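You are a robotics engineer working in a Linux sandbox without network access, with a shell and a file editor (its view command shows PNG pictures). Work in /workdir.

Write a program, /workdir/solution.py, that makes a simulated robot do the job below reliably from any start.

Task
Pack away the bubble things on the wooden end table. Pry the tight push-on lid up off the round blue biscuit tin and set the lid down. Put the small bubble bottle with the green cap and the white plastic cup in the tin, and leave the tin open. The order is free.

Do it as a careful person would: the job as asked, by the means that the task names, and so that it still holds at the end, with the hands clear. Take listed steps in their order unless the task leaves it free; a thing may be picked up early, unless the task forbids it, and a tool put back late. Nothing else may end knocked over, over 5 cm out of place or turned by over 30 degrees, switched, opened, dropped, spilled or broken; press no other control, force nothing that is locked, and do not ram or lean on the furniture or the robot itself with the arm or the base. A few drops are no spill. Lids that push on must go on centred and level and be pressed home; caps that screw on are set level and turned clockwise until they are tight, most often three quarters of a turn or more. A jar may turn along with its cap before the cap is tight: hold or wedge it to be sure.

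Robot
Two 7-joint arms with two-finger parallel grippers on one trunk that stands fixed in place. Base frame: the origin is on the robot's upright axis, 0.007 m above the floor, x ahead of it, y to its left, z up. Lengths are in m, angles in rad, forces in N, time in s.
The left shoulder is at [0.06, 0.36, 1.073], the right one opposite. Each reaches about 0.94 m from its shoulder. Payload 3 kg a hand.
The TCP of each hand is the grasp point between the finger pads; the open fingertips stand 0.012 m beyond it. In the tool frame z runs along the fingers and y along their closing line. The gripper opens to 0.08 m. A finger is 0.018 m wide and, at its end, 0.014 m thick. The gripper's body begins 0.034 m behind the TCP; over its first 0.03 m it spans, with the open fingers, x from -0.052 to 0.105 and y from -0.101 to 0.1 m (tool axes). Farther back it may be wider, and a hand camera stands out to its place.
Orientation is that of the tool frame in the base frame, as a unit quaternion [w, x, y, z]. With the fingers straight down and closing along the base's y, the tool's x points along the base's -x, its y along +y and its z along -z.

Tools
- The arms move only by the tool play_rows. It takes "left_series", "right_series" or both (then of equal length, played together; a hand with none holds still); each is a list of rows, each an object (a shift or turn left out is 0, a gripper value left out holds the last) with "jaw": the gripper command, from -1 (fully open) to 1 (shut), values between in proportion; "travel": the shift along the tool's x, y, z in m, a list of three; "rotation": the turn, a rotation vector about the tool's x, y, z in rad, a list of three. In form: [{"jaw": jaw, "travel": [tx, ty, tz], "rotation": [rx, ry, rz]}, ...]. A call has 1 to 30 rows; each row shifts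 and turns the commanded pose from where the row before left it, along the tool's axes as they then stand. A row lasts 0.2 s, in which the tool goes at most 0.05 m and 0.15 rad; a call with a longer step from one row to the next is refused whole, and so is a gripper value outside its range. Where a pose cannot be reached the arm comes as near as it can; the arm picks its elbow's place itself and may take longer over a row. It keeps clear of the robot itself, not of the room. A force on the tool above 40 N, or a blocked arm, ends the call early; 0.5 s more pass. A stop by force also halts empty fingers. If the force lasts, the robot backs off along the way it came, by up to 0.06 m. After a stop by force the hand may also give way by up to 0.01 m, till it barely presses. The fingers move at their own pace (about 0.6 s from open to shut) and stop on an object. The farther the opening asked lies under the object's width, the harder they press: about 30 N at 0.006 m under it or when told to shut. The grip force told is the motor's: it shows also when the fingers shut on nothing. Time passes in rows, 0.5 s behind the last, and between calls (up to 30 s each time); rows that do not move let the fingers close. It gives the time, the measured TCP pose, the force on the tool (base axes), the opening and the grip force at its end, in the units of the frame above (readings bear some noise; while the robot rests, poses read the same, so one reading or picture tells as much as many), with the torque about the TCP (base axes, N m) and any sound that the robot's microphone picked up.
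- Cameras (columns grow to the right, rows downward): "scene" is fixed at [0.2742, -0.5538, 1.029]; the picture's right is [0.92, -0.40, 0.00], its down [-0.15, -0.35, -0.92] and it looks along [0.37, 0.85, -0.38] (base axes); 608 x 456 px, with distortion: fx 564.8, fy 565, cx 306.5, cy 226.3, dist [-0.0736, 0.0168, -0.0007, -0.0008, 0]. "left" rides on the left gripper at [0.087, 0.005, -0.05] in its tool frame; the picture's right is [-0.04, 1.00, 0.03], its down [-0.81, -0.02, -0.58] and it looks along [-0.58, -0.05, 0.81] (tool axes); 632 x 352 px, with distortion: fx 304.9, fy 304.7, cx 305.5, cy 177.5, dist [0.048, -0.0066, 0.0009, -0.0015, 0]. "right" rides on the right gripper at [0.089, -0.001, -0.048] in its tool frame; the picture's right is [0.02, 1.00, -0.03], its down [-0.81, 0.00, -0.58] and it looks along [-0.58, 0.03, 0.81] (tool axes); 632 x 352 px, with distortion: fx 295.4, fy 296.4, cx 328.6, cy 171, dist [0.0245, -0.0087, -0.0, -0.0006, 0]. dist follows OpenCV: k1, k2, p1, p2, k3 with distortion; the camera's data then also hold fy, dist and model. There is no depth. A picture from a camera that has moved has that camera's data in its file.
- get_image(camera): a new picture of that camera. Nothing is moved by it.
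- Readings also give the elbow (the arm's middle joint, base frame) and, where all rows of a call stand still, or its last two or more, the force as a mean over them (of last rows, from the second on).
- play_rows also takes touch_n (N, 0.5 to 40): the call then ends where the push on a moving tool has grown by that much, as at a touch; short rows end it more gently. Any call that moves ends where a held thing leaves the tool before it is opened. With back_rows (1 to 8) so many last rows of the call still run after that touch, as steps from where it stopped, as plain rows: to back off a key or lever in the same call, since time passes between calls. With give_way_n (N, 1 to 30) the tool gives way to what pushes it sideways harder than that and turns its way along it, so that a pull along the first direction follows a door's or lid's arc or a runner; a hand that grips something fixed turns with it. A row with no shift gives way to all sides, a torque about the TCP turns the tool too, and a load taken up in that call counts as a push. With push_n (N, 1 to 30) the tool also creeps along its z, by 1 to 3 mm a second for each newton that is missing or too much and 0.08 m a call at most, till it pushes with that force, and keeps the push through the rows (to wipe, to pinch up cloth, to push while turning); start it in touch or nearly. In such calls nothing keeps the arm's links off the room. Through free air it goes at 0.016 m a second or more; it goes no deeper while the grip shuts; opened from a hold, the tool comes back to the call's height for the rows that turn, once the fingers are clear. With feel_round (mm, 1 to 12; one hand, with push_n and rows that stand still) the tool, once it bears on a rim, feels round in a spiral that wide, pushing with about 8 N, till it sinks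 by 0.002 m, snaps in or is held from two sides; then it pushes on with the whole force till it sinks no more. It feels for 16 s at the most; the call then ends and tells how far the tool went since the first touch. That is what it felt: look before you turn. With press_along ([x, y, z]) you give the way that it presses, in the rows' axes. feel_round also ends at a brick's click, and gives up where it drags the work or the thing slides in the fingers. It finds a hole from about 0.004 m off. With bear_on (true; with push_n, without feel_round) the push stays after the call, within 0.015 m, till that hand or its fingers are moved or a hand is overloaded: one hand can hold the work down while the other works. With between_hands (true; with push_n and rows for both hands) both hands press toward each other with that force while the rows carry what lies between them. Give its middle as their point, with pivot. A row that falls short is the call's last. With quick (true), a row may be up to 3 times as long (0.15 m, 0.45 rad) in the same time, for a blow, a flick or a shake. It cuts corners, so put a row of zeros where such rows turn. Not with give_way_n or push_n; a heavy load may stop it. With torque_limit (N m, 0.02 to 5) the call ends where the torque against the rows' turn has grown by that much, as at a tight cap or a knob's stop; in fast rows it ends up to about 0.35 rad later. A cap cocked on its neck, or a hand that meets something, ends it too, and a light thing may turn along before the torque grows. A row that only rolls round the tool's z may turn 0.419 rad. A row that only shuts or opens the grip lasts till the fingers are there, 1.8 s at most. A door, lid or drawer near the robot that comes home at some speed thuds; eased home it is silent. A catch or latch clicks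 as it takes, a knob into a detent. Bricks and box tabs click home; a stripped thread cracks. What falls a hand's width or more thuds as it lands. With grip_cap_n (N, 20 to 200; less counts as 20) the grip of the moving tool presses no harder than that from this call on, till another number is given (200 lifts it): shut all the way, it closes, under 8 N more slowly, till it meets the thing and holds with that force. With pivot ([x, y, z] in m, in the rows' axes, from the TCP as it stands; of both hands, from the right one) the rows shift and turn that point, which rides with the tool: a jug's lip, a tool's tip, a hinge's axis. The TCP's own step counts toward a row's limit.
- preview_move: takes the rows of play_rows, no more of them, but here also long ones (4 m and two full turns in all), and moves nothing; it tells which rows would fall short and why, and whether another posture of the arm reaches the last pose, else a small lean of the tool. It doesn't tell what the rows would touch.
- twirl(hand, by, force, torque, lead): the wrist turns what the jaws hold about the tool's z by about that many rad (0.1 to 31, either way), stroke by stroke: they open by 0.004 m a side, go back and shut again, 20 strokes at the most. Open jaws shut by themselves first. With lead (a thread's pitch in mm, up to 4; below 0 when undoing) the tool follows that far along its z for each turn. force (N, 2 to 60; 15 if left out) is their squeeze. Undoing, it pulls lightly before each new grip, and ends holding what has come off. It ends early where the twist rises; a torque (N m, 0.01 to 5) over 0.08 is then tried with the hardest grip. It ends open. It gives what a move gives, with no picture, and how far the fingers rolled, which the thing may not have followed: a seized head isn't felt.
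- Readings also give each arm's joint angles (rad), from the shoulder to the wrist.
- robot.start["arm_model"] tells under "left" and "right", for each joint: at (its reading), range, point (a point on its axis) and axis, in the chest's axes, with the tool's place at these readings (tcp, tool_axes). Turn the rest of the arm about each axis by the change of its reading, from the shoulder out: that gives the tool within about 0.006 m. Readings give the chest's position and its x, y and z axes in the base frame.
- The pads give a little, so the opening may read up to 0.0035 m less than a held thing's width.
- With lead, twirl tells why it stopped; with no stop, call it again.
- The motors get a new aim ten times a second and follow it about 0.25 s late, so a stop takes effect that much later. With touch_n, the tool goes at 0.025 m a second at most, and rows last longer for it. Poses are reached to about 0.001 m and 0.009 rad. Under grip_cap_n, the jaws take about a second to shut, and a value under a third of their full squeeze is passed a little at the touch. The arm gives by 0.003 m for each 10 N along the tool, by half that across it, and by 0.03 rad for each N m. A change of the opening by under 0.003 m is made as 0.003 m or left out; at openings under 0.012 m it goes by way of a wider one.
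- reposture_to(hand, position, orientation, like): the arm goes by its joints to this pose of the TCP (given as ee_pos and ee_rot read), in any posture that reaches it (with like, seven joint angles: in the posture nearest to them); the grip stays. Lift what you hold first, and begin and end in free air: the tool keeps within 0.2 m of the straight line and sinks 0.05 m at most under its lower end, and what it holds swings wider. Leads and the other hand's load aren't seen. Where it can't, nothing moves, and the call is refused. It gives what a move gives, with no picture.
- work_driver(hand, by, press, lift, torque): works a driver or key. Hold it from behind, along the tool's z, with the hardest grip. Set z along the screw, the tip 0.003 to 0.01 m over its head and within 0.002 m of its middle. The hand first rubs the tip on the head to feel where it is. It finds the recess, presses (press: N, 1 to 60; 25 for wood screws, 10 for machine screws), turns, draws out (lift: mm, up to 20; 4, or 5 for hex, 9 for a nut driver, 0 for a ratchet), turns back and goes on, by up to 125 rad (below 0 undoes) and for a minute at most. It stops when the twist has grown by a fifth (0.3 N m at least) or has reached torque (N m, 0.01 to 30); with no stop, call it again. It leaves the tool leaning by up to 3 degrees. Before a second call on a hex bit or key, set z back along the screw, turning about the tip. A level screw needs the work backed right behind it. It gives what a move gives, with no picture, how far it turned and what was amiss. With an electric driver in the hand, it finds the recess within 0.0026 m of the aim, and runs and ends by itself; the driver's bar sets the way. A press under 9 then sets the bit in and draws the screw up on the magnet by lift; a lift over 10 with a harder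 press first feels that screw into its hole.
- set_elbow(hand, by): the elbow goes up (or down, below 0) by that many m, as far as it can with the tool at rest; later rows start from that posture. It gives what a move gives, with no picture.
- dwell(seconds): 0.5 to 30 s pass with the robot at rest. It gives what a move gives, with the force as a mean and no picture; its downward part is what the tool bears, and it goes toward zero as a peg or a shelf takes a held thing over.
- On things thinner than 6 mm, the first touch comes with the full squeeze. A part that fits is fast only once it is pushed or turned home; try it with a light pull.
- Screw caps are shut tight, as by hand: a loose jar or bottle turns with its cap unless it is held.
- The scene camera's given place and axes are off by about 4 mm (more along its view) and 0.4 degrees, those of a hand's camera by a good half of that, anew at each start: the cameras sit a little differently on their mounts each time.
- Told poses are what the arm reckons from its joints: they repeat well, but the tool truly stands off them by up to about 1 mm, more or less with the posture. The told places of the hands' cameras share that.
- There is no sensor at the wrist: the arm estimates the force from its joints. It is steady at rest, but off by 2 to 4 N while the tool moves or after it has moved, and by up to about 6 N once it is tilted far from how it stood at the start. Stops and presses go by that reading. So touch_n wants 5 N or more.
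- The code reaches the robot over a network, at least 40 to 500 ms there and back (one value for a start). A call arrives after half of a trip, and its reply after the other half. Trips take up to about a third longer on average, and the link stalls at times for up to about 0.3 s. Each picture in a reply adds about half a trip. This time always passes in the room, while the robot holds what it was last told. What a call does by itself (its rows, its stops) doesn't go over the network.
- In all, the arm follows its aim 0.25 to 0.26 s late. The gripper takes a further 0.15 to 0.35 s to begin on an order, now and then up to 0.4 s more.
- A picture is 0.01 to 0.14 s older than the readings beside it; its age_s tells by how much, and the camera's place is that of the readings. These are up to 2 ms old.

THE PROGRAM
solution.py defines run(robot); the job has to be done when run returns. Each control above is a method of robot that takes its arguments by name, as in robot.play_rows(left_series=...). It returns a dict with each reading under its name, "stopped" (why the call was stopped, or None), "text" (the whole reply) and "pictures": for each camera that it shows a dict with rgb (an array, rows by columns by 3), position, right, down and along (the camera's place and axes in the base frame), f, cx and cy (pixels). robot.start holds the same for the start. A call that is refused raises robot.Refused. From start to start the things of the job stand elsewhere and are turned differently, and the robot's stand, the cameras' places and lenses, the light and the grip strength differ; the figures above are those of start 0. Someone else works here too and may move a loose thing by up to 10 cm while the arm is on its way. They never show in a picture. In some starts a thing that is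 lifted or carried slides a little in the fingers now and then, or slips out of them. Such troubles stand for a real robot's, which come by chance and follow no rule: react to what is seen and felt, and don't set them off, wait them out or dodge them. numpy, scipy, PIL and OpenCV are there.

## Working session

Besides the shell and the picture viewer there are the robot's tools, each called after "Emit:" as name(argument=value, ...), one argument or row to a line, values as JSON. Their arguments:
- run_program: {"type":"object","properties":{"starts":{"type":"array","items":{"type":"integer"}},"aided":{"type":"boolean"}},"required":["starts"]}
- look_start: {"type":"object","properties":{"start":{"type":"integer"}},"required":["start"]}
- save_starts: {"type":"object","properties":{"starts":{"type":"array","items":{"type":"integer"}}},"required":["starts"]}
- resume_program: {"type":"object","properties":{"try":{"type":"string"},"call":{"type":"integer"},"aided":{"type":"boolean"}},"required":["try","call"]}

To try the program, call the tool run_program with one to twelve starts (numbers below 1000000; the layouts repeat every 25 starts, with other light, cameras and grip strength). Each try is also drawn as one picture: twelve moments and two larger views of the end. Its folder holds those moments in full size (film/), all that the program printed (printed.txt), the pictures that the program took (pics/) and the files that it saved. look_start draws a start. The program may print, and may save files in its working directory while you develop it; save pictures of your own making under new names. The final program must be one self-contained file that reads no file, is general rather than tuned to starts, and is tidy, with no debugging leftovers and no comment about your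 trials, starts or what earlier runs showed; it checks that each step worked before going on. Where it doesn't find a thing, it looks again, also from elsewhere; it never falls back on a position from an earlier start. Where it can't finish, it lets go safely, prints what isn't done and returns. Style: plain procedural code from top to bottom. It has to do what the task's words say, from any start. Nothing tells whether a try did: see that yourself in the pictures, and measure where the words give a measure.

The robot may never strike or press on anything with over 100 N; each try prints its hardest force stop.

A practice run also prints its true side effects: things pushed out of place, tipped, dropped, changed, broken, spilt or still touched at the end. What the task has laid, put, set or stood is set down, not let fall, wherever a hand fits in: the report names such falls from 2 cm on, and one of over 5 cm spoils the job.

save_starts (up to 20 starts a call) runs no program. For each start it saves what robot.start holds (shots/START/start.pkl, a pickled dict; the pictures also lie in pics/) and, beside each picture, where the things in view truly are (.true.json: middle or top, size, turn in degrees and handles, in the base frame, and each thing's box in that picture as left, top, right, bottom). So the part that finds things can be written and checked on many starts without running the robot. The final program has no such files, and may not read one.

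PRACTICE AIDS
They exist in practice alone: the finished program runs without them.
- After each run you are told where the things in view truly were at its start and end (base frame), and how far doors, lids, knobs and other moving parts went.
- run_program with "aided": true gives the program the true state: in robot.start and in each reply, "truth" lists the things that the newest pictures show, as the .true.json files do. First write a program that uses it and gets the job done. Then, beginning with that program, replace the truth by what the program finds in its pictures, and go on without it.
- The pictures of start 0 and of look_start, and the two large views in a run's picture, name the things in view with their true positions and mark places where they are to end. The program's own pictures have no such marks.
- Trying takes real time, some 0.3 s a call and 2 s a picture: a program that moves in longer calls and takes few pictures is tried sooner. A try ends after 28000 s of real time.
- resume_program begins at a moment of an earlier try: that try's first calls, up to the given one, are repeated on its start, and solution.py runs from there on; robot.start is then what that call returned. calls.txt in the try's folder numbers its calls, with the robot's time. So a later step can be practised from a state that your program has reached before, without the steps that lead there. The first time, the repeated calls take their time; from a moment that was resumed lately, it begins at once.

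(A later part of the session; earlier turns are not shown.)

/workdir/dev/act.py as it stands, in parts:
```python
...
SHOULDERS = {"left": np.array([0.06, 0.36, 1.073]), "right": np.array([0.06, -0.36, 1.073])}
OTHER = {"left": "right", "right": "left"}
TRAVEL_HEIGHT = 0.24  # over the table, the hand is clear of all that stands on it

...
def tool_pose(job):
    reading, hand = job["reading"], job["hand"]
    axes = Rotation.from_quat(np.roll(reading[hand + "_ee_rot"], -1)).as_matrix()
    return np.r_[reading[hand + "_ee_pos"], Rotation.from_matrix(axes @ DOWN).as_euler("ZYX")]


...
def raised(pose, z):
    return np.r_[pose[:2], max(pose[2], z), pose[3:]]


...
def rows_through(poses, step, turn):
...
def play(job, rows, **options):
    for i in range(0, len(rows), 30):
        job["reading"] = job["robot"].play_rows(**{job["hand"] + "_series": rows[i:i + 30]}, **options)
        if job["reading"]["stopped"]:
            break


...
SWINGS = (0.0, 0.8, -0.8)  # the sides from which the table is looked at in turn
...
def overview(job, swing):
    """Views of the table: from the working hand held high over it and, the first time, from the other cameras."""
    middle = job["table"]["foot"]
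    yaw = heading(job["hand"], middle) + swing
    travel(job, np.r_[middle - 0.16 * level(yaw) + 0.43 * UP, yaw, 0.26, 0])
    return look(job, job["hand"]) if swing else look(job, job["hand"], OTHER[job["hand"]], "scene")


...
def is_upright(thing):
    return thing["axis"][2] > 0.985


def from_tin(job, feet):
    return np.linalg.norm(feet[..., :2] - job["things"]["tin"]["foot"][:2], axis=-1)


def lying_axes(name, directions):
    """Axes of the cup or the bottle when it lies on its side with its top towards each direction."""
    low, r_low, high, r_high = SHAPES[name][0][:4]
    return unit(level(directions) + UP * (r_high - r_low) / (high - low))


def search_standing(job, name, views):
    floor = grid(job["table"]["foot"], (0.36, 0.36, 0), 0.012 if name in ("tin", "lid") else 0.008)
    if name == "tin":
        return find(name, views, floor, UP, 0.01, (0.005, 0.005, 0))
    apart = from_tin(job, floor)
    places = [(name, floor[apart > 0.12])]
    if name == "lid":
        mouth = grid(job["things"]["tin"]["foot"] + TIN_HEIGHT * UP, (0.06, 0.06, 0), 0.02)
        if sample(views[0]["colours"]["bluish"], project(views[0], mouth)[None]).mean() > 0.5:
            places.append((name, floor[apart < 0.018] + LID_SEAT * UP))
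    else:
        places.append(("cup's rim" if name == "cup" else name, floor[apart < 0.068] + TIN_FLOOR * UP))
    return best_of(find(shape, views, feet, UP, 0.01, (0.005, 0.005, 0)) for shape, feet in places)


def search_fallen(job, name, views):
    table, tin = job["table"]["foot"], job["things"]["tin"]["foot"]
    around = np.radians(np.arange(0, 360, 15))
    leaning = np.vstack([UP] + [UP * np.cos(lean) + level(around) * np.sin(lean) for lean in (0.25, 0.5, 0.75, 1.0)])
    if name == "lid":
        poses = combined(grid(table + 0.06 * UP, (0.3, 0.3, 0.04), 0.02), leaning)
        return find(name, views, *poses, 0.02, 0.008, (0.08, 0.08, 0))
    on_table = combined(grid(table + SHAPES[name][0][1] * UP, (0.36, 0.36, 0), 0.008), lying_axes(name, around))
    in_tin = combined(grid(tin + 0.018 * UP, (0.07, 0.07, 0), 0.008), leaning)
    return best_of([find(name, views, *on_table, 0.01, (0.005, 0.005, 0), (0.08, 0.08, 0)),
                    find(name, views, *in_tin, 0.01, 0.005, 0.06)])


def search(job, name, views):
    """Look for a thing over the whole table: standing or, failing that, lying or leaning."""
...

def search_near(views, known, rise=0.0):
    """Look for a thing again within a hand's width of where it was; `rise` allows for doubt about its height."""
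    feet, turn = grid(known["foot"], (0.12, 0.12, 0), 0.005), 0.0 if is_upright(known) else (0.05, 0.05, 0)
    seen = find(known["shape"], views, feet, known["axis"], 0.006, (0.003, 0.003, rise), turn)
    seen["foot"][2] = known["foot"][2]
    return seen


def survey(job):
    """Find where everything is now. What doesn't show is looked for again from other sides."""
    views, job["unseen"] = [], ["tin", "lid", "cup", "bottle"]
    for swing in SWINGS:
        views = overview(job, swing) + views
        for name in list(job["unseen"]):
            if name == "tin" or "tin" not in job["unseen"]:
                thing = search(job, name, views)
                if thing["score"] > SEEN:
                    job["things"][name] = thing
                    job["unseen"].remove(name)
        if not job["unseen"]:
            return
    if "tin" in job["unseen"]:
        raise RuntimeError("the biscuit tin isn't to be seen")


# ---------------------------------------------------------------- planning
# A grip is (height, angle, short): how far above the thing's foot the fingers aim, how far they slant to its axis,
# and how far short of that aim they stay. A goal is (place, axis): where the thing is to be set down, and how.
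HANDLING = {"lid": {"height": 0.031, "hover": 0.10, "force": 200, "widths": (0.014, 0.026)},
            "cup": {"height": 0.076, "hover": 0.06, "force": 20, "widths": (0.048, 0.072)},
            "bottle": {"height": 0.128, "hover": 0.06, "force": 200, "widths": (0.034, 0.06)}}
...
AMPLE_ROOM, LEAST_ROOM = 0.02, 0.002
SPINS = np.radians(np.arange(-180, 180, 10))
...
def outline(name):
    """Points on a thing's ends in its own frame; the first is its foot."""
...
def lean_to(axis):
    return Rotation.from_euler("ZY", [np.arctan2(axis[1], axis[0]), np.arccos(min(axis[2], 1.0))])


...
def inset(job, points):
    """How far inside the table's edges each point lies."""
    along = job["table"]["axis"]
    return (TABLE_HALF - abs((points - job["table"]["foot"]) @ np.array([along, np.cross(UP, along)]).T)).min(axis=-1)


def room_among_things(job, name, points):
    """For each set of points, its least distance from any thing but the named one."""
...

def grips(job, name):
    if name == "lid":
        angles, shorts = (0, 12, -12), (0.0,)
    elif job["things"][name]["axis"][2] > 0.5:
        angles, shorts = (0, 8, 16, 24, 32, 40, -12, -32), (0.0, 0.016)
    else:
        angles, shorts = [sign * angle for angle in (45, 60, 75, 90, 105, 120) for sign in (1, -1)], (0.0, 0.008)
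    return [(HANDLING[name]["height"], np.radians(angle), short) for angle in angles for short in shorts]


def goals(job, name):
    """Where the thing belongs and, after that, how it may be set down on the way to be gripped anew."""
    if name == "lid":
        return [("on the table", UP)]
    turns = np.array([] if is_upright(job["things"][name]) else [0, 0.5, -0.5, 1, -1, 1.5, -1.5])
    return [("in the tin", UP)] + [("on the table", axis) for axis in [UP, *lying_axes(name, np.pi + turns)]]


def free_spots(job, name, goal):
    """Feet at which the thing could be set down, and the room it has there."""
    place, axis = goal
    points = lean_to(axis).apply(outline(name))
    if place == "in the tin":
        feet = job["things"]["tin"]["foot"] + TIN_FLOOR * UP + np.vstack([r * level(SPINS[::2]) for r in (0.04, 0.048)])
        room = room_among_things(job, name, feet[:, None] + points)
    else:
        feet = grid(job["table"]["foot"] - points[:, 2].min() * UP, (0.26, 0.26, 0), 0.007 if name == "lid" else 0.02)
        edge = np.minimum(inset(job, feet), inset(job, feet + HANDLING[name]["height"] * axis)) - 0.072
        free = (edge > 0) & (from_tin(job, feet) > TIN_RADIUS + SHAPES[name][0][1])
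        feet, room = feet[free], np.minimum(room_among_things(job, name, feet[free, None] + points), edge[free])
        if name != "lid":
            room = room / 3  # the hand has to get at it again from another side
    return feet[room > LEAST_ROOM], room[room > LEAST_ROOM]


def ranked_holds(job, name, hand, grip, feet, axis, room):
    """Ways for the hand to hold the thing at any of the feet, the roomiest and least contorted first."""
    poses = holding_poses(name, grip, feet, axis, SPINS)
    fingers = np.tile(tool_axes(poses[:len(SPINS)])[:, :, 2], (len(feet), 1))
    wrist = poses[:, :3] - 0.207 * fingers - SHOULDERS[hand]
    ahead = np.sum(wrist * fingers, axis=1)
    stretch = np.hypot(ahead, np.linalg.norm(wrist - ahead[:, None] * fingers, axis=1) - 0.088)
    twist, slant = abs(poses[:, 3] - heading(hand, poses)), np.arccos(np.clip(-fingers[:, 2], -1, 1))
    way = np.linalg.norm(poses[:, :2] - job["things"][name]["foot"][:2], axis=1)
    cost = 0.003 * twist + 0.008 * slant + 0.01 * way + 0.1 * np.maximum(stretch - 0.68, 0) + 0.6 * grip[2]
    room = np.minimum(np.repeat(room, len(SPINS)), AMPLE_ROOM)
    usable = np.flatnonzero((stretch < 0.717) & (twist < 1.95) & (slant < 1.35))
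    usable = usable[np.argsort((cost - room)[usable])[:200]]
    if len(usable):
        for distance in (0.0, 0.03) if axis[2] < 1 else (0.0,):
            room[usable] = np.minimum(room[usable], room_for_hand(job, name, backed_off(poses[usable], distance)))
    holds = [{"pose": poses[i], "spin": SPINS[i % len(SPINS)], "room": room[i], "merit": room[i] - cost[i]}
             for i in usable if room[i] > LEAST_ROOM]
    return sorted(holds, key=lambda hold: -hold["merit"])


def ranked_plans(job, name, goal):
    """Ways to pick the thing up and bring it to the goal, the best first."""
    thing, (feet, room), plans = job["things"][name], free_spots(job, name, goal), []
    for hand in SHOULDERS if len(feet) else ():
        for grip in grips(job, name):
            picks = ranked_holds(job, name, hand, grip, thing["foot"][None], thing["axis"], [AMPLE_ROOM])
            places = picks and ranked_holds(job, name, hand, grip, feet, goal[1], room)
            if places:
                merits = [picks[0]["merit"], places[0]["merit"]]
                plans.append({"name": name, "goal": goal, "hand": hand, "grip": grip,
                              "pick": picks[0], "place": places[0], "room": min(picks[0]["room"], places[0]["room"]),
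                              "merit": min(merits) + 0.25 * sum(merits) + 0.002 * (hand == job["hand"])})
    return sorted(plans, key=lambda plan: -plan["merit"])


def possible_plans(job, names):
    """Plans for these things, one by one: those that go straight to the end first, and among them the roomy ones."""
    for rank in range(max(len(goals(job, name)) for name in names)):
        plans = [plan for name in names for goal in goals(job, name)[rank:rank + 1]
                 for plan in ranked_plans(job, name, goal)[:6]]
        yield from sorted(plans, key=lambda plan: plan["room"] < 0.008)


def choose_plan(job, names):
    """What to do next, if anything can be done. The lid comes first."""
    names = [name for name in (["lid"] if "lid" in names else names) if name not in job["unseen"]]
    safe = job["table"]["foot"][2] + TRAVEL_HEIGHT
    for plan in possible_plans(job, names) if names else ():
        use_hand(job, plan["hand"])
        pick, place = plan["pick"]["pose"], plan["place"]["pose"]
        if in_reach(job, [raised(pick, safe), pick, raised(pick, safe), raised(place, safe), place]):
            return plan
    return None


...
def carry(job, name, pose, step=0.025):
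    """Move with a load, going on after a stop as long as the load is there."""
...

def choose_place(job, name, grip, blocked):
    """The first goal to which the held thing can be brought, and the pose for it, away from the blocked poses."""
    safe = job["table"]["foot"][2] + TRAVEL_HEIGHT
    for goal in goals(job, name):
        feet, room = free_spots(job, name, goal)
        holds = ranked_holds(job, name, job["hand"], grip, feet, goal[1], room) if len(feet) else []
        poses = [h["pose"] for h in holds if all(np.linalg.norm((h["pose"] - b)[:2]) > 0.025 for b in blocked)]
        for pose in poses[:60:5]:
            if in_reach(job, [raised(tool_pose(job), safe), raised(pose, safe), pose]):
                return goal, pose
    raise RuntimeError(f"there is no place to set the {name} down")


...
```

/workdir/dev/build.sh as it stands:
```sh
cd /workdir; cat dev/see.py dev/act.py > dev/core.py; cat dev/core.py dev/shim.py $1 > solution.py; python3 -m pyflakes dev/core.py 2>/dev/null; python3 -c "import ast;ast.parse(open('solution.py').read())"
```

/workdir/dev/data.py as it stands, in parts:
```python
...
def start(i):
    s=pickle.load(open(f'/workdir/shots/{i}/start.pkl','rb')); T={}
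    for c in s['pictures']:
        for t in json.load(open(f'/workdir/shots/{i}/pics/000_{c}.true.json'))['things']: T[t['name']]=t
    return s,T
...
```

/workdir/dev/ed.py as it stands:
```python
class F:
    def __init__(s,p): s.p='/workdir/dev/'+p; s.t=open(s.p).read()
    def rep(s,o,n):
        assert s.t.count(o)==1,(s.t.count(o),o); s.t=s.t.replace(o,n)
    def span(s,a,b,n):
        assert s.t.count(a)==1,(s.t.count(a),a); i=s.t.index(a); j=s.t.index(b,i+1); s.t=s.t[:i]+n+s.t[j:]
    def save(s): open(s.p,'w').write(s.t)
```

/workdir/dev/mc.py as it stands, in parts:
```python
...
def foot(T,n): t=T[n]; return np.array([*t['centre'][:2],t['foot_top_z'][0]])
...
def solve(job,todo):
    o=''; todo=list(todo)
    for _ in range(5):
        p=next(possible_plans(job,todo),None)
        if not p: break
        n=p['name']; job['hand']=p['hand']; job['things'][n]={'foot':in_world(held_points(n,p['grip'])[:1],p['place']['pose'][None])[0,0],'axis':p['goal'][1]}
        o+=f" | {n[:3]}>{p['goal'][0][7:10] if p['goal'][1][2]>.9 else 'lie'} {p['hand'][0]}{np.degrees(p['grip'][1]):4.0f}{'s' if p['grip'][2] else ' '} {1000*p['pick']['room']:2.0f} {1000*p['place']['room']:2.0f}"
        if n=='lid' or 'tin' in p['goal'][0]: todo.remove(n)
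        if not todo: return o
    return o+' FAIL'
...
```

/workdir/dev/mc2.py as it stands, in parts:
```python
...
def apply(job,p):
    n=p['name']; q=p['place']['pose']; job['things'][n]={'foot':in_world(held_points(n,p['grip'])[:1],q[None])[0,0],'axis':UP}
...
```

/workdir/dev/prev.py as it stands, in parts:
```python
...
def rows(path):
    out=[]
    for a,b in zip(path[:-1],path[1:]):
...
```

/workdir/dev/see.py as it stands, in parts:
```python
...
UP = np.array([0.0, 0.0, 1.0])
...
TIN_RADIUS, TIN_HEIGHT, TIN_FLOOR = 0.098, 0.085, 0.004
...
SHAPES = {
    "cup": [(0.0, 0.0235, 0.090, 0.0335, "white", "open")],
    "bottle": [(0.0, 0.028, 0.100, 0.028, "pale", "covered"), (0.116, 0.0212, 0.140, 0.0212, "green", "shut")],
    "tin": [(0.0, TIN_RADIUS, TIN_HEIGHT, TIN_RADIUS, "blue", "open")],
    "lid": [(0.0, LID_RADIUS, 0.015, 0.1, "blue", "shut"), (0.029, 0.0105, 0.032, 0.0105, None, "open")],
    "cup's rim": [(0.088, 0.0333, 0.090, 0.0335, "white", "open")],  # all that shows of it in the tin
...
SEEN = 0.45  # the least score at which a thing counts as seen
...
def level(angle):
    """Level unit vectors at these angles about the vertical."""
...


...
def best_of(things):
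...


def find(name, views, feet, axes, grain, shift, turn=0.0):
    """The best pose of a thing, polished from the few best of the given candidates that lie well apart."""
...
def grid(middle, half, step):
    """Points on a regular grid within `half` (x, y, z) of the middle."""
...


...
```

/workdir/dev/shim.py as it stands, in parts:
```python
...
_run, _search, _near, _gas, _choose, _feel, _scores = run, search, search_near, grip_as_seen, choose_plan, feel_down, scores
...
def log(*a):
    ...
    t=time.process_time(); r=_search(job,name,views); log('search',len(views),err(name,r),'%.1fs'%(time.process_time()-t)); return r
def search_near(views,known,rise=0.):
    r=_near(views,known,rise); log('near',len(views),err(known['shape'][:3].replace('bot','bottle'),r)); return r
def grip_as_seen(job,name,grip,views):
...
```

```bash
cd /workdir && python3 - <<'E'
import sys; sys.path.insert(0,'dev')
from ed import F
s=F('see.py'); a=F('act.py'); h=F('shim.py')
a.span('def grips(job, name):','def ranked_holds','''def grips(job, name):
    """The grips to choose from: near the top, and on a thing that lies also at its middle and near its foot."""
    top = HANDLING[name]["height"]
    if name == "lid":
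        return [(top, np.radians(angle), 0.0) for angle in (0, 12, -12)]
    if job["things"][name]["axis"][2] > 0.5:
        return [(top, np.radians(angle), short) for angle in (0, 8, 16, 24, 32, 40, -12, -32) for short in (0.0, 0.016)]
    ways = [(top, 45), (top, 60), (top, 75), (top, 90), (top / 2, 90), (0.018, 90), (0.018, 105), (0.018, 120)]
    return [(height, np.radians(sign * angle), short)
            for height, angle in ways for sign in (1, -1) for short in (0.0, 0.008)]


def goals(job, name):
    """Where the thing belongs and, after that, how it may be set down on the way to be gripped anew."""
    if name == "lid":
        return [("on the table", UP)]
    turns = np.array([] if is_upright(job["things"][name]) else sorted(np.arange(-2.5, 3, 0.5), key=abs))
    return [("in the tin", UP)] + [("on the table", axis) for axis in [UP, *lying_axes(name, np.pi + turns)]]


''')
a.rep('''def ranked_plans(''','''def free_spots(job, name, goal):
    """Feet at which the thing could be set down, and the room it has there."""
    place, axis = goal
    points, top = lean_to(axis).apply(outline(name)), HANDLING[name]["height"]
    if place == "in the tin":
        rings = np.vstack([radius * level(SPINS[::2]) for radius in (0.04, 0.048)])
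        feet = job["things"]["tin"]["foot"] + TIN_FLOOR * UP + rings
        return feet, room_among_things(job, name, feet[:, None] + points)
    feet = grid(job["table"]["foot"] - points[:, 2].min() * UP, (0.26, 0.26, 0), 0.007 if name == "lid" else 0.02)
    edge = np.minimum(inset(job, feet), inset(job, feet + top * axis)) - (0.072 if name == "lid" else 0.04)
    free = (edge > 0) & (from_tin(job, feet) > TIN_RADIUS + SHAPES[name][0][1])
    feet, room = feet[free], np.minimum(room_among_things(job, name, feet[free, None] + points), edge[free])
    if name == "lid":
        return feet, room
    # The hand has to get at it again: from any side if it stands, and by a grip that can stand it up if it lies.
    if axis[2] == 1:
        return feet, room / 4
    holds = [hold for hand in SHOULDERS for angle in np.radians([75, -75])
             for hold in ranked_holds(job, name, hand, (top, angle, 0.0), feet, axis, room / 2, 0.7)]
    return np.reshape([hold["foot"] for hold in holds], (-1, 3)), np.array([hold["room"] - 0.004 for hold in holds])


def ranked_plans(''')
a.rep('def ranked_holds(job, name, hand, grip, feet, axis, room):','def ranked_holds(job, name, hand, grip, feet, axis, room, reach=ARM_LENGTH):')
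a.rep('(stretch < 0.717) & (twist < 1.95) & (slant < 1.35)','(stretch < reach) & (twist < 1.95) & (slant < 1.35) & (room > LEAST_ROOM)')
a.rep('''TRAVEL_HEIGHT = 0.24''','''ARM_LENGTH = 0.717  # from the shoulder to the wrist\nTRAVEL_HEIGHT = 0.24''')
a.rep('''    holds = [{"pose": poses[i], "spin": SPINS[i % len(SPINS)], "room": room[i], "merit": room[i] - cost[i]}
             for i''','''    holds = [{"pose": poses[i], "foot": feet[i // len(SPINS)], "spin": SPINS[i % len(SPINS)],
              "room": room[i], "merit": room[i] - cost[i]} for i''')
a.rep('for hand in SHOULDERS if len(feet) else ():','for hand in SHOULDERS:')
a.rep('feet, goal[1], room) if len(feet) else []','feet, goal[1], room)')
a.rep('''def search_standing(job''','''def find_thing(job, shape, views, feet, axes, *settings):
    """Like find. As the bottle's pale body can pass for the cup, the cup isn't sought where the bottle is."""
    axes = np.broadcast_to(axes, feet.shape)
    if shape.startswith("cup") and "bottle" not in job["unseen"]:
        bottle = job["things"]["bottle"]
        free = np.linalg.norm(feet - bottle["foot"] + 0.05 * (axes - bottle["axis"]), axis=1) > 0.045
        feet, axes = feet[free], axes[free]
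    return find(shape, views, feet, axes, *settings)


def search_standing(job''')
a.rep('best_of(find(shape, views, feet, UP','best_of(find_thing(job, shape, views, feet, UP')
a.rep('''[find(name, views, *on_table, 0.01, (0.005, 0.005, 0), (0.08, 0.08, 0)),
                    find(name, views, *in_tin''','''[find_thing(job, name, views, *on_table, 0.01, (0.005, 0.005, 0), (0.08, 0.08, 0)),
                    find_thing(job, name, views, *in_tin''')
a.rep('seen = find(known["shape"], views','seen = find_thing(job, known["shape"], views')
a.t=a.t.replace('search_near(','search_near(job, ')
a.span('def survey(job):','# ---------------------------------------------------------------- planning','''def survey(job):
    """Find where everything is now. If something doesn't show, look again from other sides."""
    views = []
    for swing in SWINGS:
        views, job["unseen"] = overview(job, swing) + views, ["tin", "lid", "bottle", "cup"]
        for name in list(job["unseen"]):
            thing = search(job, name, views)
            if thing["score"] > SEEN:
                job["things"][name] = thing
                job["unseen"].remove(name)
            elif name == "tin":
                break
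        if not job["unseen"]:
            return
    if "tin" in job["unseen"]:
        raise RuntimeError("the biscuit tin isn't to be seen")


''')
h.rep('''def search_near(views,known,rise=0.):
    r=_near(views,known,rise)''','''def search_near(job,views,known,rise=0.):
    r=_near(job,views,known,rise)''')
for f in(s,a,h): f.save()
E
bash dev/build.sh; sed -i 's/for _ in range(5):/for _ in range(4):/' dev/mc.py; time python3 dev/mc.py lbottle 50 | cut -c1-170
```

```text
  0 top [0.649 0.142] loc [-0.006 -0.053] dir   49 tin 0.068 rad -0.68 | bot>lie l-105s 12  7 | bot>tin r  60  13 15
  1 top [ 0.844 -0.014] loc [0.227 0.03 ] dir    4 tin 0.279 rad  0.76 | bot>lie r  90s  6  6 | bot>tin r  75s 20 11
  2 top [ 0.582 -0.13 ] loc [ 0.093 -0.227] dir  -86 tin 0.268 rad  0.99 | bot>lie r  90   9 10 | bot>tin r  75s 20 13
  3 top [0.689 0.002] loc [ 0.15  -0.093] dir -149 tin 0.221 rad -0.00 | bot>tin l -75  14 18
  4 top [ 0.525 -0.001] loc [-0.012 -0.186] dir  159 tin 0.190 rad  0.14 | bot>lie r -90   9  8 | bot>tin l -75  12 18
  5 top [ 0.779 -0.122] loc [ 0.21  -0.073] dir    6 tin 0.270 rad  0.51 | bot>lie r  90  16  7 | bot>tin r  75  14  7
  6 top [0.804 0.181] loc [0.138 0.142] dir   63 tin 0.236 rad  0.49 | bot>tin l  75s  3  9
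  7 top [0.931 0.37 ] loc [0.111 0.299] dir   45 tin 0.340 rad  0.96 FAIL
  8 top [ 0.78  -0.118] loc [ 0.25  -0.059] dir  -62 tin 0.306 rad  0.97 | bot>lie r  90   7  7 | bot>tin r  75  14  7
  9 top [ 0.63  -0.427] loc [0.039 0.084] dir  133 tin 0.123 rad -0.99 | bot>lie r -90  14 10 | bot>tin r -75  14 18
 10 top [0.815 0.021] loc [0.161 0.037] dir    5 tin 0.214 rad  0.79 FAIL
 11 top [ 0.668 -0.044] loc [ 0.073 -0.135] dir -134 tin 0.183 rad  0.68 | bot>tin l  60  13 16
 12 top [ 0.729 -0.005] loc [ 0.19  -0.081] dir  -90 tin 0.253 rad  0.79 | bot>lie r -90s  9 10 | bot>tin r  75s 20  9
 13 top [0.626 0.145] loc [-0.012 -0.059] dir  131 tin 0.070 rad -0.75 | bot>lie l-105s  3  6 | bot>tin r  75s 20  9
 14 top [0.749 0.168] loc [0.049 0.147] dir  119 tin 0.177 rad -0.19 FAIL
 15 top [0.809 0.019] loc [0.164 0.071] dir   69 tin 0.225 rad -0.02 | bot>lie r  90s  6  6 | bot>tin r  75s 14 11
 16 top [0.674 0.049] loc [ 0.042 -0.103] dir   24 tin 0.139 rad -0.25 | bot>lie r  90s  6  6 | bot>tin r  45  12  9
 17 top [0.753 0.274] loc [0.036 0.118] dir  124 tin 0.147 rad -0.23 FAIL
 18 top [ 0.825 -0.077] loc [ 0.242 -0.102] dir  -36 tin 0.309 rad  0.96 | bot>lie r-120s 10  8 | bot>tin r  60   3  8
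 19 top [ 0.76  -0.241] loc [ 0.215 -0.159] dir  -81 tin 0.308 rad  0.99 | bot>lie r -90  16  3 | bot>tin l -75   7 18
 20 top [ 0.872 -0.001] loc [0.255 0.069] dir  -79 tin 0.313 rad  0.58 FAIL
 21 top [ 0.774 -0.017] loc [0.121 0.015] dir   75 tin 0.171 rad -0.33 | bot>lie r  90   4  6 | bot>tab r  75  10 20 | bot>tin r   8  20 18
 22 top [ 0.813 -0.004] loc [ 0.246 -0.062] dir  -48 tin 0.302 rad  1.00 FAIL
 23 top [0.78  0.119] loc [0.112 0.091] dir   70 tin 0.186 rad  0.22 FAIL
 24 top [ 0.688 -0.286] loc [ 0.228 -0.197] dir  -61 tin 0.341 rad  0.95 | bot>lie r -90  15  3 | bot>tin r -75   7 16
 25 top [ 0.524 -0.008] loc [-0.029 -0.247] dir -122 tin 0.248 rad  1.00 | bot>lie l-105s  2  7 | bot>tin r  60  13 15
 26 top [ 0.795 -0.011] loc [ 0.189 -0.001] dir   -3 tin 0.239 rad  0.78 | bot>lie r  90s  6  6 | bot>tin r  75s 20 11
 27 top [0.594 0.079] loc [-0.023 -0.052] dir   71 tin 0.058 rad -0.99 | bot>lie l -90   5  4 | bot>tin r  60   9 15
 28 top [0.695 0.167] loc [0.062 0.047] dir  127 tin 0.122 rad -0.74 FAIL
 29 top [ 0.54  -0.022] loc [ 0.013 -0.192] dir -162 tin 0.202 rad  0.64 | bot>lie r -90s  4  8 | bot>tin l -75  12 18
 30 top [ 0.676 -0.197] loc [ 0.175 -0.196] dir  -95 tin 0.298 rad  0.96 | bot>tin r  75   6  7
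 31 top [0.73  0.142] loc [0.099 0.068] dir  145 tin 0.164 rad -0.91 FAIL
 32 top [0.907 0.233] loc [0.163 0.17 ] dir  -44 tin 0.272 rad  0.63 | bot>lie l 105s  2  6 | bot>tab r  75  14 20 | bot>tin l   0  20 18
 33 top [ 0.802 -0.071] loc [ 0.238 -0.008] dir  -20 tin 0.288 rad  0.94 | bot>lie r  90   7  7 | bot>tin r  75  14  7
 34 top [ 0.551 -0.518] loc [ 0.12  -0.005] dir -178 tin 0.170 rad -0.07 | bot>tin r -75s  3 18
 35 top [ 0.735 -0.138] loc [ 0.211 -0.133] dir  -58 tin 0.293 rad  0.98 | bot>lie r  90  12 10 | bot>tin r  60   3  4
 36 top [ 0.752 -0.095] loc [ 0.171 -0.122] dir -115 tin 0.252 rad  0.68 | bot>lie r -90s 15 10 | bot>tin r  75s 20 11
 37 top [0.781 0.273] loc [0.081 0.181] dir   73 tin 0.224 rad  0.61 | bot>tin l  75s 20  9
 38 top [0.831 0.045] loc [ 0.214 -0.032] dir   -5 tin 0.266 rad  0.82 | bot>lie l  90   2  2 | bot>tin r  75s 20  9
 39 top [0.934 0.047] loc [0.269 0.166] dir    1 tin 0.360 rad  0.98 FAIL
 40 top [0.74  0.026] loc [0.108 0.032] dir   83 tin 0.161 rad -0.36 | bot>lie r  90s  2  5 | bot>tin r  75s 12 11
 41 top [0.46  0.039] loc [-0.133 -0.226] dir  163 tin 0.241 rad  0.58 | bot>lie l -90  11  6 | bot>tab r  75  12 20 | bot>tin l   0  20 18
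 42 top [0.746 0.292] loc [0.021 0.129] dir   99 tin 0.147 rad  0.34 FAIL
 43 top [0.761 0.021] loc [ 0.134 -0.056] dir   55 tin 0.192 rad -0.27 | bot>lie l -90s  6  5 | bot>tin r  60  13  8
 44 top [ 0.719 -0.245] loc [ 0.188 -0.19 ] dir -136 tin 0.305 rad  0.60 | bot>lie r -90   7  3 | bot>tin l -75   7 18
 45 top [0.925 0.137] loc [0.215 0.21 ] dir   26 tin 0.338 rad  0.91 FAIL
 46 top [ 0.642 -0.077] loc [ 0.056 -0.115] dir  146 tin 0.156 rad -0.61 | bot>lie r -90  16  7 | bot>tin l -60s 10 18
 47 top [0.797 0.014] loc [ 0.222 -0.055] dir  -13 tin 0.278 rad  0.85 | bot>lie r  90s 15  6 | bot>tin r  75s 17  9
 48 top [ 0.845 -0.055] loc [ 0.268 -0.008] dir  -40 tin 0.318 rad  1.00 FAIL
 49 top [ 0.676 -0.304] loc [ 0.232 -0.218] dir  -49 tin 0.357 rad  0.85 | bot>lie r  90s 15 10 | bot>tin r  75s 20 13
{'FAIL': 13, '>lie': 31, 'bot>tab': 3, 'cup>tab': 0} 50
real	1m15.491s
user	2m6.321s
sys	0m19.119s
```

```bash
cd /workdir && python3 - <<'E'
import sys; sys.path.insert(0,'dev')
from ed import F
a=F('act.py')
a.span('def possible_plans','def choose_plan','''def possible_plans(job, names):
    """Plans for these things, one by one: the most direct ones first, but those with hardly any room last."""
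    cramped = []
    for rank in range(max(len(goals(job, name)) for name in names)):
        plans = [plan for name in names for goal in goals(job, name)[rank:rank + 1]
                 for plan in ranked_plans(job, name, goal)[:6]]
        cramped += [plan for plan in plans if plan["room"] < 0.005]
        yield from [plan for plan in plans if plan["room"] >= 0.01]
        yield from [plan for plan in plans if 0.005 <= plan["room"] < 0.01]
    yield from cramped


''')
a.span('def choose_place','        feet, room = free_spots','''def choose_place(job, plan, grip, blocked):
    """The planned goal, or else another, and the pose for it, away from the poses that were found blocked."""
    name, safe = plan["name"], job["table"]["foot"][2] + TRAVEL_HEIGHT
    for goal in [plan["goal"], *goals(job, name)]:
''')
a.rep('choose_place(job, name, grip, blocked)','choose_place(job, plan, grip, blocked)')
a.save()
E
cat > dev/x_drop.py <<'E'

_co=carry_over; DROP={'names':['bottle'],'done':False}
def carry_over(job,name,grip,pose):
    rng=np.random.default_rng(int(job['robot'].start['pictures']['left']['f']*1000))
    if DROP['done'] or name!=rng.choice(DROP['names']): return _co(job,name,grip,pose)
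    DROP['done']=True; s=tool_pose(job); z=s[2]+(0.115 if name!='lid' else 0.02); carry(job,name,raised(s,z),0.02)
    a,b=raised(s,z),raised(pose,z); fr=rng.uniform(.1,1.); rows=rows_through([a,a+fr*(b-a)],.02,.12)
    rows[max(0,len(rows)-3)]['jaw']=-1; play(job,rows); log('DROP',name,fr); job['robot'].dwell(seconds=1.); return False
E
bash dev/build.sh dev/x_drop.py
```

```text
(no output)
```

Emit:
run_program(
  starts=[400,401,402,403,404,405,410,411,412,413],
  aided=true,
)

```text
start 400: the program ran to its end; ended at 114 s after 81 calls; force stops 0; side effects: bubble bottle was dropped, not set down; bubble bottle was let fall 10 cm into its place; picture: runs/014_start400/film.png
truly, at the start (base frame, m): biscuit tin middle [0.641, 0.21, 0.565], turned -40.0 degrees; bubble bottle middle [0.579, 0.061, 0.591], turned -77.0 degrees; plastic cup middle [0.65, -0.053, 0.568], turned -81.0 degrees; lid middle [0.641, 0.21, 0.611], turned -40.0 degrees; bubble bottle cap middle [0.579, 0.061, 0.651], turned -77.0 degrees
truly, at the end (base frame, m): biscuit tin middle [0.641, 0.21, 0.565], turned -40.0 degrees; bubble bottle middle [0.628, 0.233, 0.554], turned 143.0 degrees; plastic cup middle [0.698, 0.201, 0.572], turned -48.0 degrees; bubble bottle cap middle [0.667, 0.279, 0.555], turned 143.0 degrees
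Set the lid down on the table.
Set the cup down in the tin.
The bottle has slipped out of the fingers; looking for it.
Not done: the bottle hasn't been set down in the tin.

start 401: the program ran to its end; ended at 303 s after 194 calls; force stops 0; side effects: bubble bottle/cap was dropped, not set down; picture: runs/014_start401/film.png
truly, at the start (base frame, m): biscuit tin middle [0.618, 0.15, 0.581], turned -49.0 degrees; bubble bottle middle [0.69, -0.025, 0.607], turned -136.0 degrees; plastic cup middle [0.636, -0.137, 0.584], turned -59.0 degrees; bubble bottle cap middle [0.69, -0.025, 0.667], turned -136.0 degrees; lid middle [0.618, 0.15, 0.627], turned -49.0 degrees
truly, at the end (base frame, m): biscuit tin middle [0.619, 0.151, 0.581], turned -49.0 degrees; bubble bottle middle [0.739, -0.035, 0.566], turned -135.0 degrees; plastic cup middle [0.587, 0.127, 0.588], turned 5.0 degrees; lid middle [0.424, 0.079, 0.556], turned -64.0 degrees
Set the lid down on the table.
The cup isn't where it was seen; looking again.
The bottle has slipped out of the fingers; looking for it.
solution.py:610: UserWarning: Gimbal lock detected. Setting third angle to zero since it is not possible to uniquely determine all angles.
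  places = picks and ranked_holds(job, name, hand, grip, feet, goal[1], room)
Set the cup down in the tin.
The bottle isn't where it was seen; looking again.
The bottle isn't where it was seen; looking again.
The bottle isn't where it was seen; looking again.
The bottle isn't where it was seen; looking again.
The bottle isn't where it was seen; looking again.
The bottle isn't where it was seen; looking again.
The bottle isn't where it was seen; looking again.
The bottle isn't where it was seen; looking again.
The bottle isn't where it was seen; looking again.
The bottle isn't where it was seen; looking again.
Not done: the bottle hasn't been set down in the tin.

start 402: the program ran to its end; ended at 165 s after 109 calls; force stops 0; side effects: bubble bottle was dropped, not set down; bubble bottle was let fall 8 cm into its place; picture: runs/014_start402/film.png
truly, at the start (base frame, m): biscuit tin middle [0.604, 0.137, 0.575], turned -44.0 degrees; bubble bottle middle [0.554, -0.023, 0.6], turned 172.0 degrees; plastic cup middle [0.645, -0.119, 0.578], turned -94.0 degrees; lid middle [0.604, 0.137, 0.62], turned -44.0 degrees; bubble bottle cap middle [0.554, -0.023, 0.66], turned 172.0 degrees
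truly, at the end (base frame, m): biscuit tin middle [0.605, 0.137, 0.575], turned -44.0 degrees; bubble bottle middle [0.56, 0.154, 0.604], turned -166.0 degrees; plastic cup middle [0.643, 0.123, 0.582], turned -23.0 degrees; bubble bottle cap middle [0.56, 0.154, 0.664], turned -166.0 degrees
truly, parts that move: recliner sofa door side release lever turns from 0 (shut) to 35 (open) degrees: -0 at the start, -0 to -0 on the way, -0 at the end
Set the lid down on the table.
Set the cup down in the tin.
The bottle has slipped out of the fingers; looking for it.
Set the bottle down in the tin.
Done: the lid lies on the table, and the cup and the bottle stand in the open tin.

start 403: the program ran to its end; ended at 209 s after 118 calls; force stops 0; side effects: bubble bottle/cap was dropped, not set down; picture: runs/014_start403/film.png
truly, at the start (base frame, m): biscuit tin middle [0.575, 0.191, 0.569], turned -41.0 degrees; bubble bottle middle [0.784, 0.047, 0.595], turned 103.0 degrees; plastic cup middle [0.634, -0.075, 0.572], turned -145.0 degrees; bubble bottle cap middle [0.784, 0.047, 0.655], turned 103.0 degrees; lid middle [0.575, 0.191, 0.615], turned -41.0 degrees
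truly, at the end (base frame, m): biscuit tin middle [0.575, 0.191, 0.569], turned -41.0 degrees; bubble bottle middle [0.541, 0.206, 0.599], turned 103.0 degrees; plastic cup middle [0.617, 0.181, 0.576], turned -125.0 degrees; bubble bottle cap middle [0.541, 0.206, 0.659], turned 103.0 degrees
truly, parts that move: recliner sofa door side release lever turns from 0 (shut) to 35 (open) degrees: -0 at the start, -0 to -0 on the way, -0 at the end
Set the lid down on the table.
The cup isn't where it was seen; looking again.
Set the cup down in the tin.
The bottle has slipped out of the fingers; looking for it.
Set the bottle down in the tin.
Done: the lid lies on the table, and the cup and the bottle stand in the open tin.

start 404: the program ran to its end; ended at 306 s after 230 calls; force stops 0; side effects: bubble bottle/cap was dropped, not set down; picture: runs/014_start404/film.png
truly, at the start (base frame, m): biscuit tin middle [0.615, 0.166, 0.565], turned -47.0 degrees; bubble bottle middle [0.66, 0.006, 0.591], turned -106.0 degrees; plastic cup middle [0.585, -0.028, 0.568], turned 50.0 degrees; bubble bottle cap middle [0.66, 0.006, 0.651], turned -106.0 degrees; lid middle [0.615, 0.166, 0.611], turned -47.0 degrees
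truly, at the end (base frame, m): biscuit tin middle [0.614, 0.167, 0.565], turned -46.0 degrees; bubble bottle middle [0.627, -0.066, 0.55], turned 52.0 degrees; plastic cup middle [0.576, 0.165, 0.572], turned 60.0 degrees; bubble bottle cap middle [0.675, -0.102, 0.551], turned 52.0 degrees
truly, parts that move: recliner sofa door side release lever turns from 0 (shut) to 35 (open) degrees: -0 at the start, -0 to -0 on the way, -0 at the end
Set the lid down on the table.
Set the cup down in the tin.
The bottle has slipped out of the fingers; looking for it.
Set the bottle down on the table.
solution.py:610: UserWarning: Gimbal lock detected. Setting third angle to zero since it is not possible to uniquely determine all angles.
  places = picks and ranked_holds(job, name, hand, grip, feet, goal[1], room)
The bottle isn't where it was seen; looking again.
The bottle isn't where it was seen; looking again.
The bottle isn't where it was seen; looking again.
The bottle isn't where it was seen; looking again.
The bottle isn't where it was seen; looking again.
The bottle isn't where it was seen; looking again.
The bottle isn't where it was seen; looking again.
The bottle isn't where it was seen; looking again.
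The bottle isn't where it was seen; looking again.
The bottle isn't where it was seen; looking again.
Not done: the bottle hasn't been set down in the tin.

start 405: the program ran to its end; ended at 157 s after 111 calls; force stops 0; side effects: none; picture: runs/014_start405/film.png
truly, at the start (base frame, m): biscuit tin middle [0.619, 0.095, 0.582], turned -45.0 degrees; bubble bottle middle [0.666, -0.078, 0.608], turned 73.0 degrees; plastic cup middle [0.677, -0.231, 0.585], turned -161.0 degrees; bubble bottle cap middle [0.666, -0.078, 0.668], turned 73.0 degrees; lid middle [0.619, 0.095, 0.628], turned -45.0 degrees
truly, at the end (base frame, m): biscuit tin middle [0.62, 0.097, 0.582], turned -45.0 degrees; bubble bottle middle [0.666, 0.117, 0.612], turned 85.0 degrees; plastic cup middle [0.589, 0.074, 0.589], turned -120.0 degrees; bubble bottle cap middle [0.666, 0.117, 0.672], turned 85.0 degrees; lid middle [0.425, 0.013, 0.557], turned -105.0 degrees
Set the lid down on the table.
Set the cup down in the tin.
The bottle has slipped out of the fingers; looking for it.
Set the bottle down in the tin.
Done: the lid lies on the table, and the cup and the bottle stand in the open tin.

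start 410: the program ran to its end; ended at 162 s after 121 calls; force stops 0; side effects: bubble bottle/cap was dropped, not set down; picture: runs/014_start410/film.png
truly, at the start (base frame, m): biscuit tin middle [0.635, 0.137, 0.566], turned -50.0 degrees; bubble bottle middle [0.719, -0.007, 0.592], turned 86.0 degrees; plastic cup middle [0.669, -0.154, 0.569], turned 29.0 degrees; lid middle [0.635, 0.137, 0.612], turned -50.0 degrees; bubble bottle cap middle [0.719, -0.007, 0.652], turned 86.0 degrees
truly, at the end (base frame, m): biscuit tin middle [0.637, 0.138, 0.566], turned -50.0 degrees; bubble bottle middle [0.672, 0.171, 0.596], turned 81.0 degrees; plastic cup middle [0.601, 0.115, 0.573], turned 21.0 degrees; bubble bottle cap middle [0.672, 0.171, 0.656], turned 81.0 degrees
Set the lid down on the table.
The cup isn't where it was seen; looking again.
Set the cup down in the tin.
The bottle has slipped out of the fingers; looking for it.
Set the bottle down in the tin.
Done: the lid lies on the table, and the cup and the bottle stand in the open tin.

start 411: the program ran to its end; ended at 98 s after 83 calls; force stops 0; side effects: bubble bottle/cap was dropped, not set down; bubble bottle was dropped, not set down; bubble bottle was let fall 12 cm into its place; picture: runs/014_start411/film.png
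truly, at the start (base frame, m): biscuit tin middle [0.657, 0.139, 0.575], turned -46.0 degrees; bubble bottle middle [0.778, 0.021, 0.6], turned 29.0 degrees; plastic cup middle [0.668, -0.115, 0.577], turned -164.0 degrees; lid middle [0.657, 0.139, 0.62], turned -46.0 degrees; bubble bottle cap middle [0.778, 0.021, 0.66], turned 29.0 degrees
truly, at the end (base frame, m): biscuit tin middle [0.656, 0.138, 0.575], turned -46.0 degrees; bubble bottle middle [0.781, -0.016, 0.56], turned 35.0 degrees; plastic cup middle [0.698, 0.124, 0.581], turned -144.0 degrees
Set the lid down on the table.
Set the cup down in the tin.
The bottle has slipped out of the fingers; looking for it.
Not done: the bottle hasn't been set down in the tin.

start 412: the program ran to its end; ended at 157 s after 109 calls; force stops 1, the hardest at 40 N; side effects: none; picture: runs/014_start412/film.png
truly, at the start (base frame, m): biscuit tin middle [0.572, 0.193, 0.575], turned -40.0 degrees; bubble bottle middle [0.728, 0.149, 0.6], turned 56.0 degrees; plastic cup middle [0.706, 0.004, 0.578], turned -11.0 degrees; lid middle [0.572, 0.193, 0.62], turned -40.0 degrees; bubble bottle cap middle [0.728, 0.149, 0.66], turned 56.0 degrees
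truly, at the end (base frame, m): biscuit tin middle [0.572, 0.194, 0.575], turned -40.0 degrees; bubble bottle middle [0.529, 0.208, 0.604], turned 56.0 degrees; plastic cup middle [0.609, 0.18, 0.582], turned -51.0 degrees; bubble bottle cap middle [0.529, 0.208, 0.664], turned 56.0 degrees
truly, parts that move: recliner sofa door side release lever turns from 0 (shut) to 35 (open) degrees: -0 at the start, -0 to -0 on the way, -0 at the end
Set the lid down on the table.
Set the cup down in the tin.
The bottle has slipped out of the fingers; looking for it.
Set the bottle down in the tin.
Done: the lid lies on the table, and the cup and the bottle stand in the open tin.

start 413: the program ran to its end; ended at 248 s after 136 calls; force stops 0; side effects: bubble bottle/cap was dropped, not set down; picture: runs/014_start413/film.png
truly, at the start (base frame, m): biscuit tin middle [0.627, 0.215, 0.567], turned -40.0 degrees; bubble bottle middle [0.724, 0.034, 0.592], turned 111.0 degrees; plastic cup middle [0.588, -0.023, 0.569], turned -77.0 degrees; lid middle [0.627, 0.215, 0.612], turned -40.0 degrees; bubble bottle cap middle [0.724, 0.034, 0.652], turned 111.0 degrees
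truly, at the end (base frame, m): biscuit tin middle [0.627, 0.218, 0.567], turned -40.0 degrees; bubble bottle middle [0.58, 0.236, 0.596], turned -85.0 degrees; plastic cup middle [0.668, 0.203, 0.573], turned 13.0 degrees; bubble bottle cap middle [0.58, 0.236, 0.656], turned -85.0 degrees; lid middle [0.445, 0.114, 0.541], turned -50.0 degrees
Set the lid down on the table.
Set the cup down in the tin.
The bottle has slipped out of the fingers; looking for it.
solution.py:610: UserWarning: Gimbal lock detected. Setting third angle to zero since it is not possible to uniquely determine all angles.
  places = picks and ranked_holds(job, name, hand, grip, feet, goal[1], room)
Set the bottle down on the table.
Set the bottle down in the tin.
Done: the lid lies on the table, and the cup and the bottle stand in the open tin.
```

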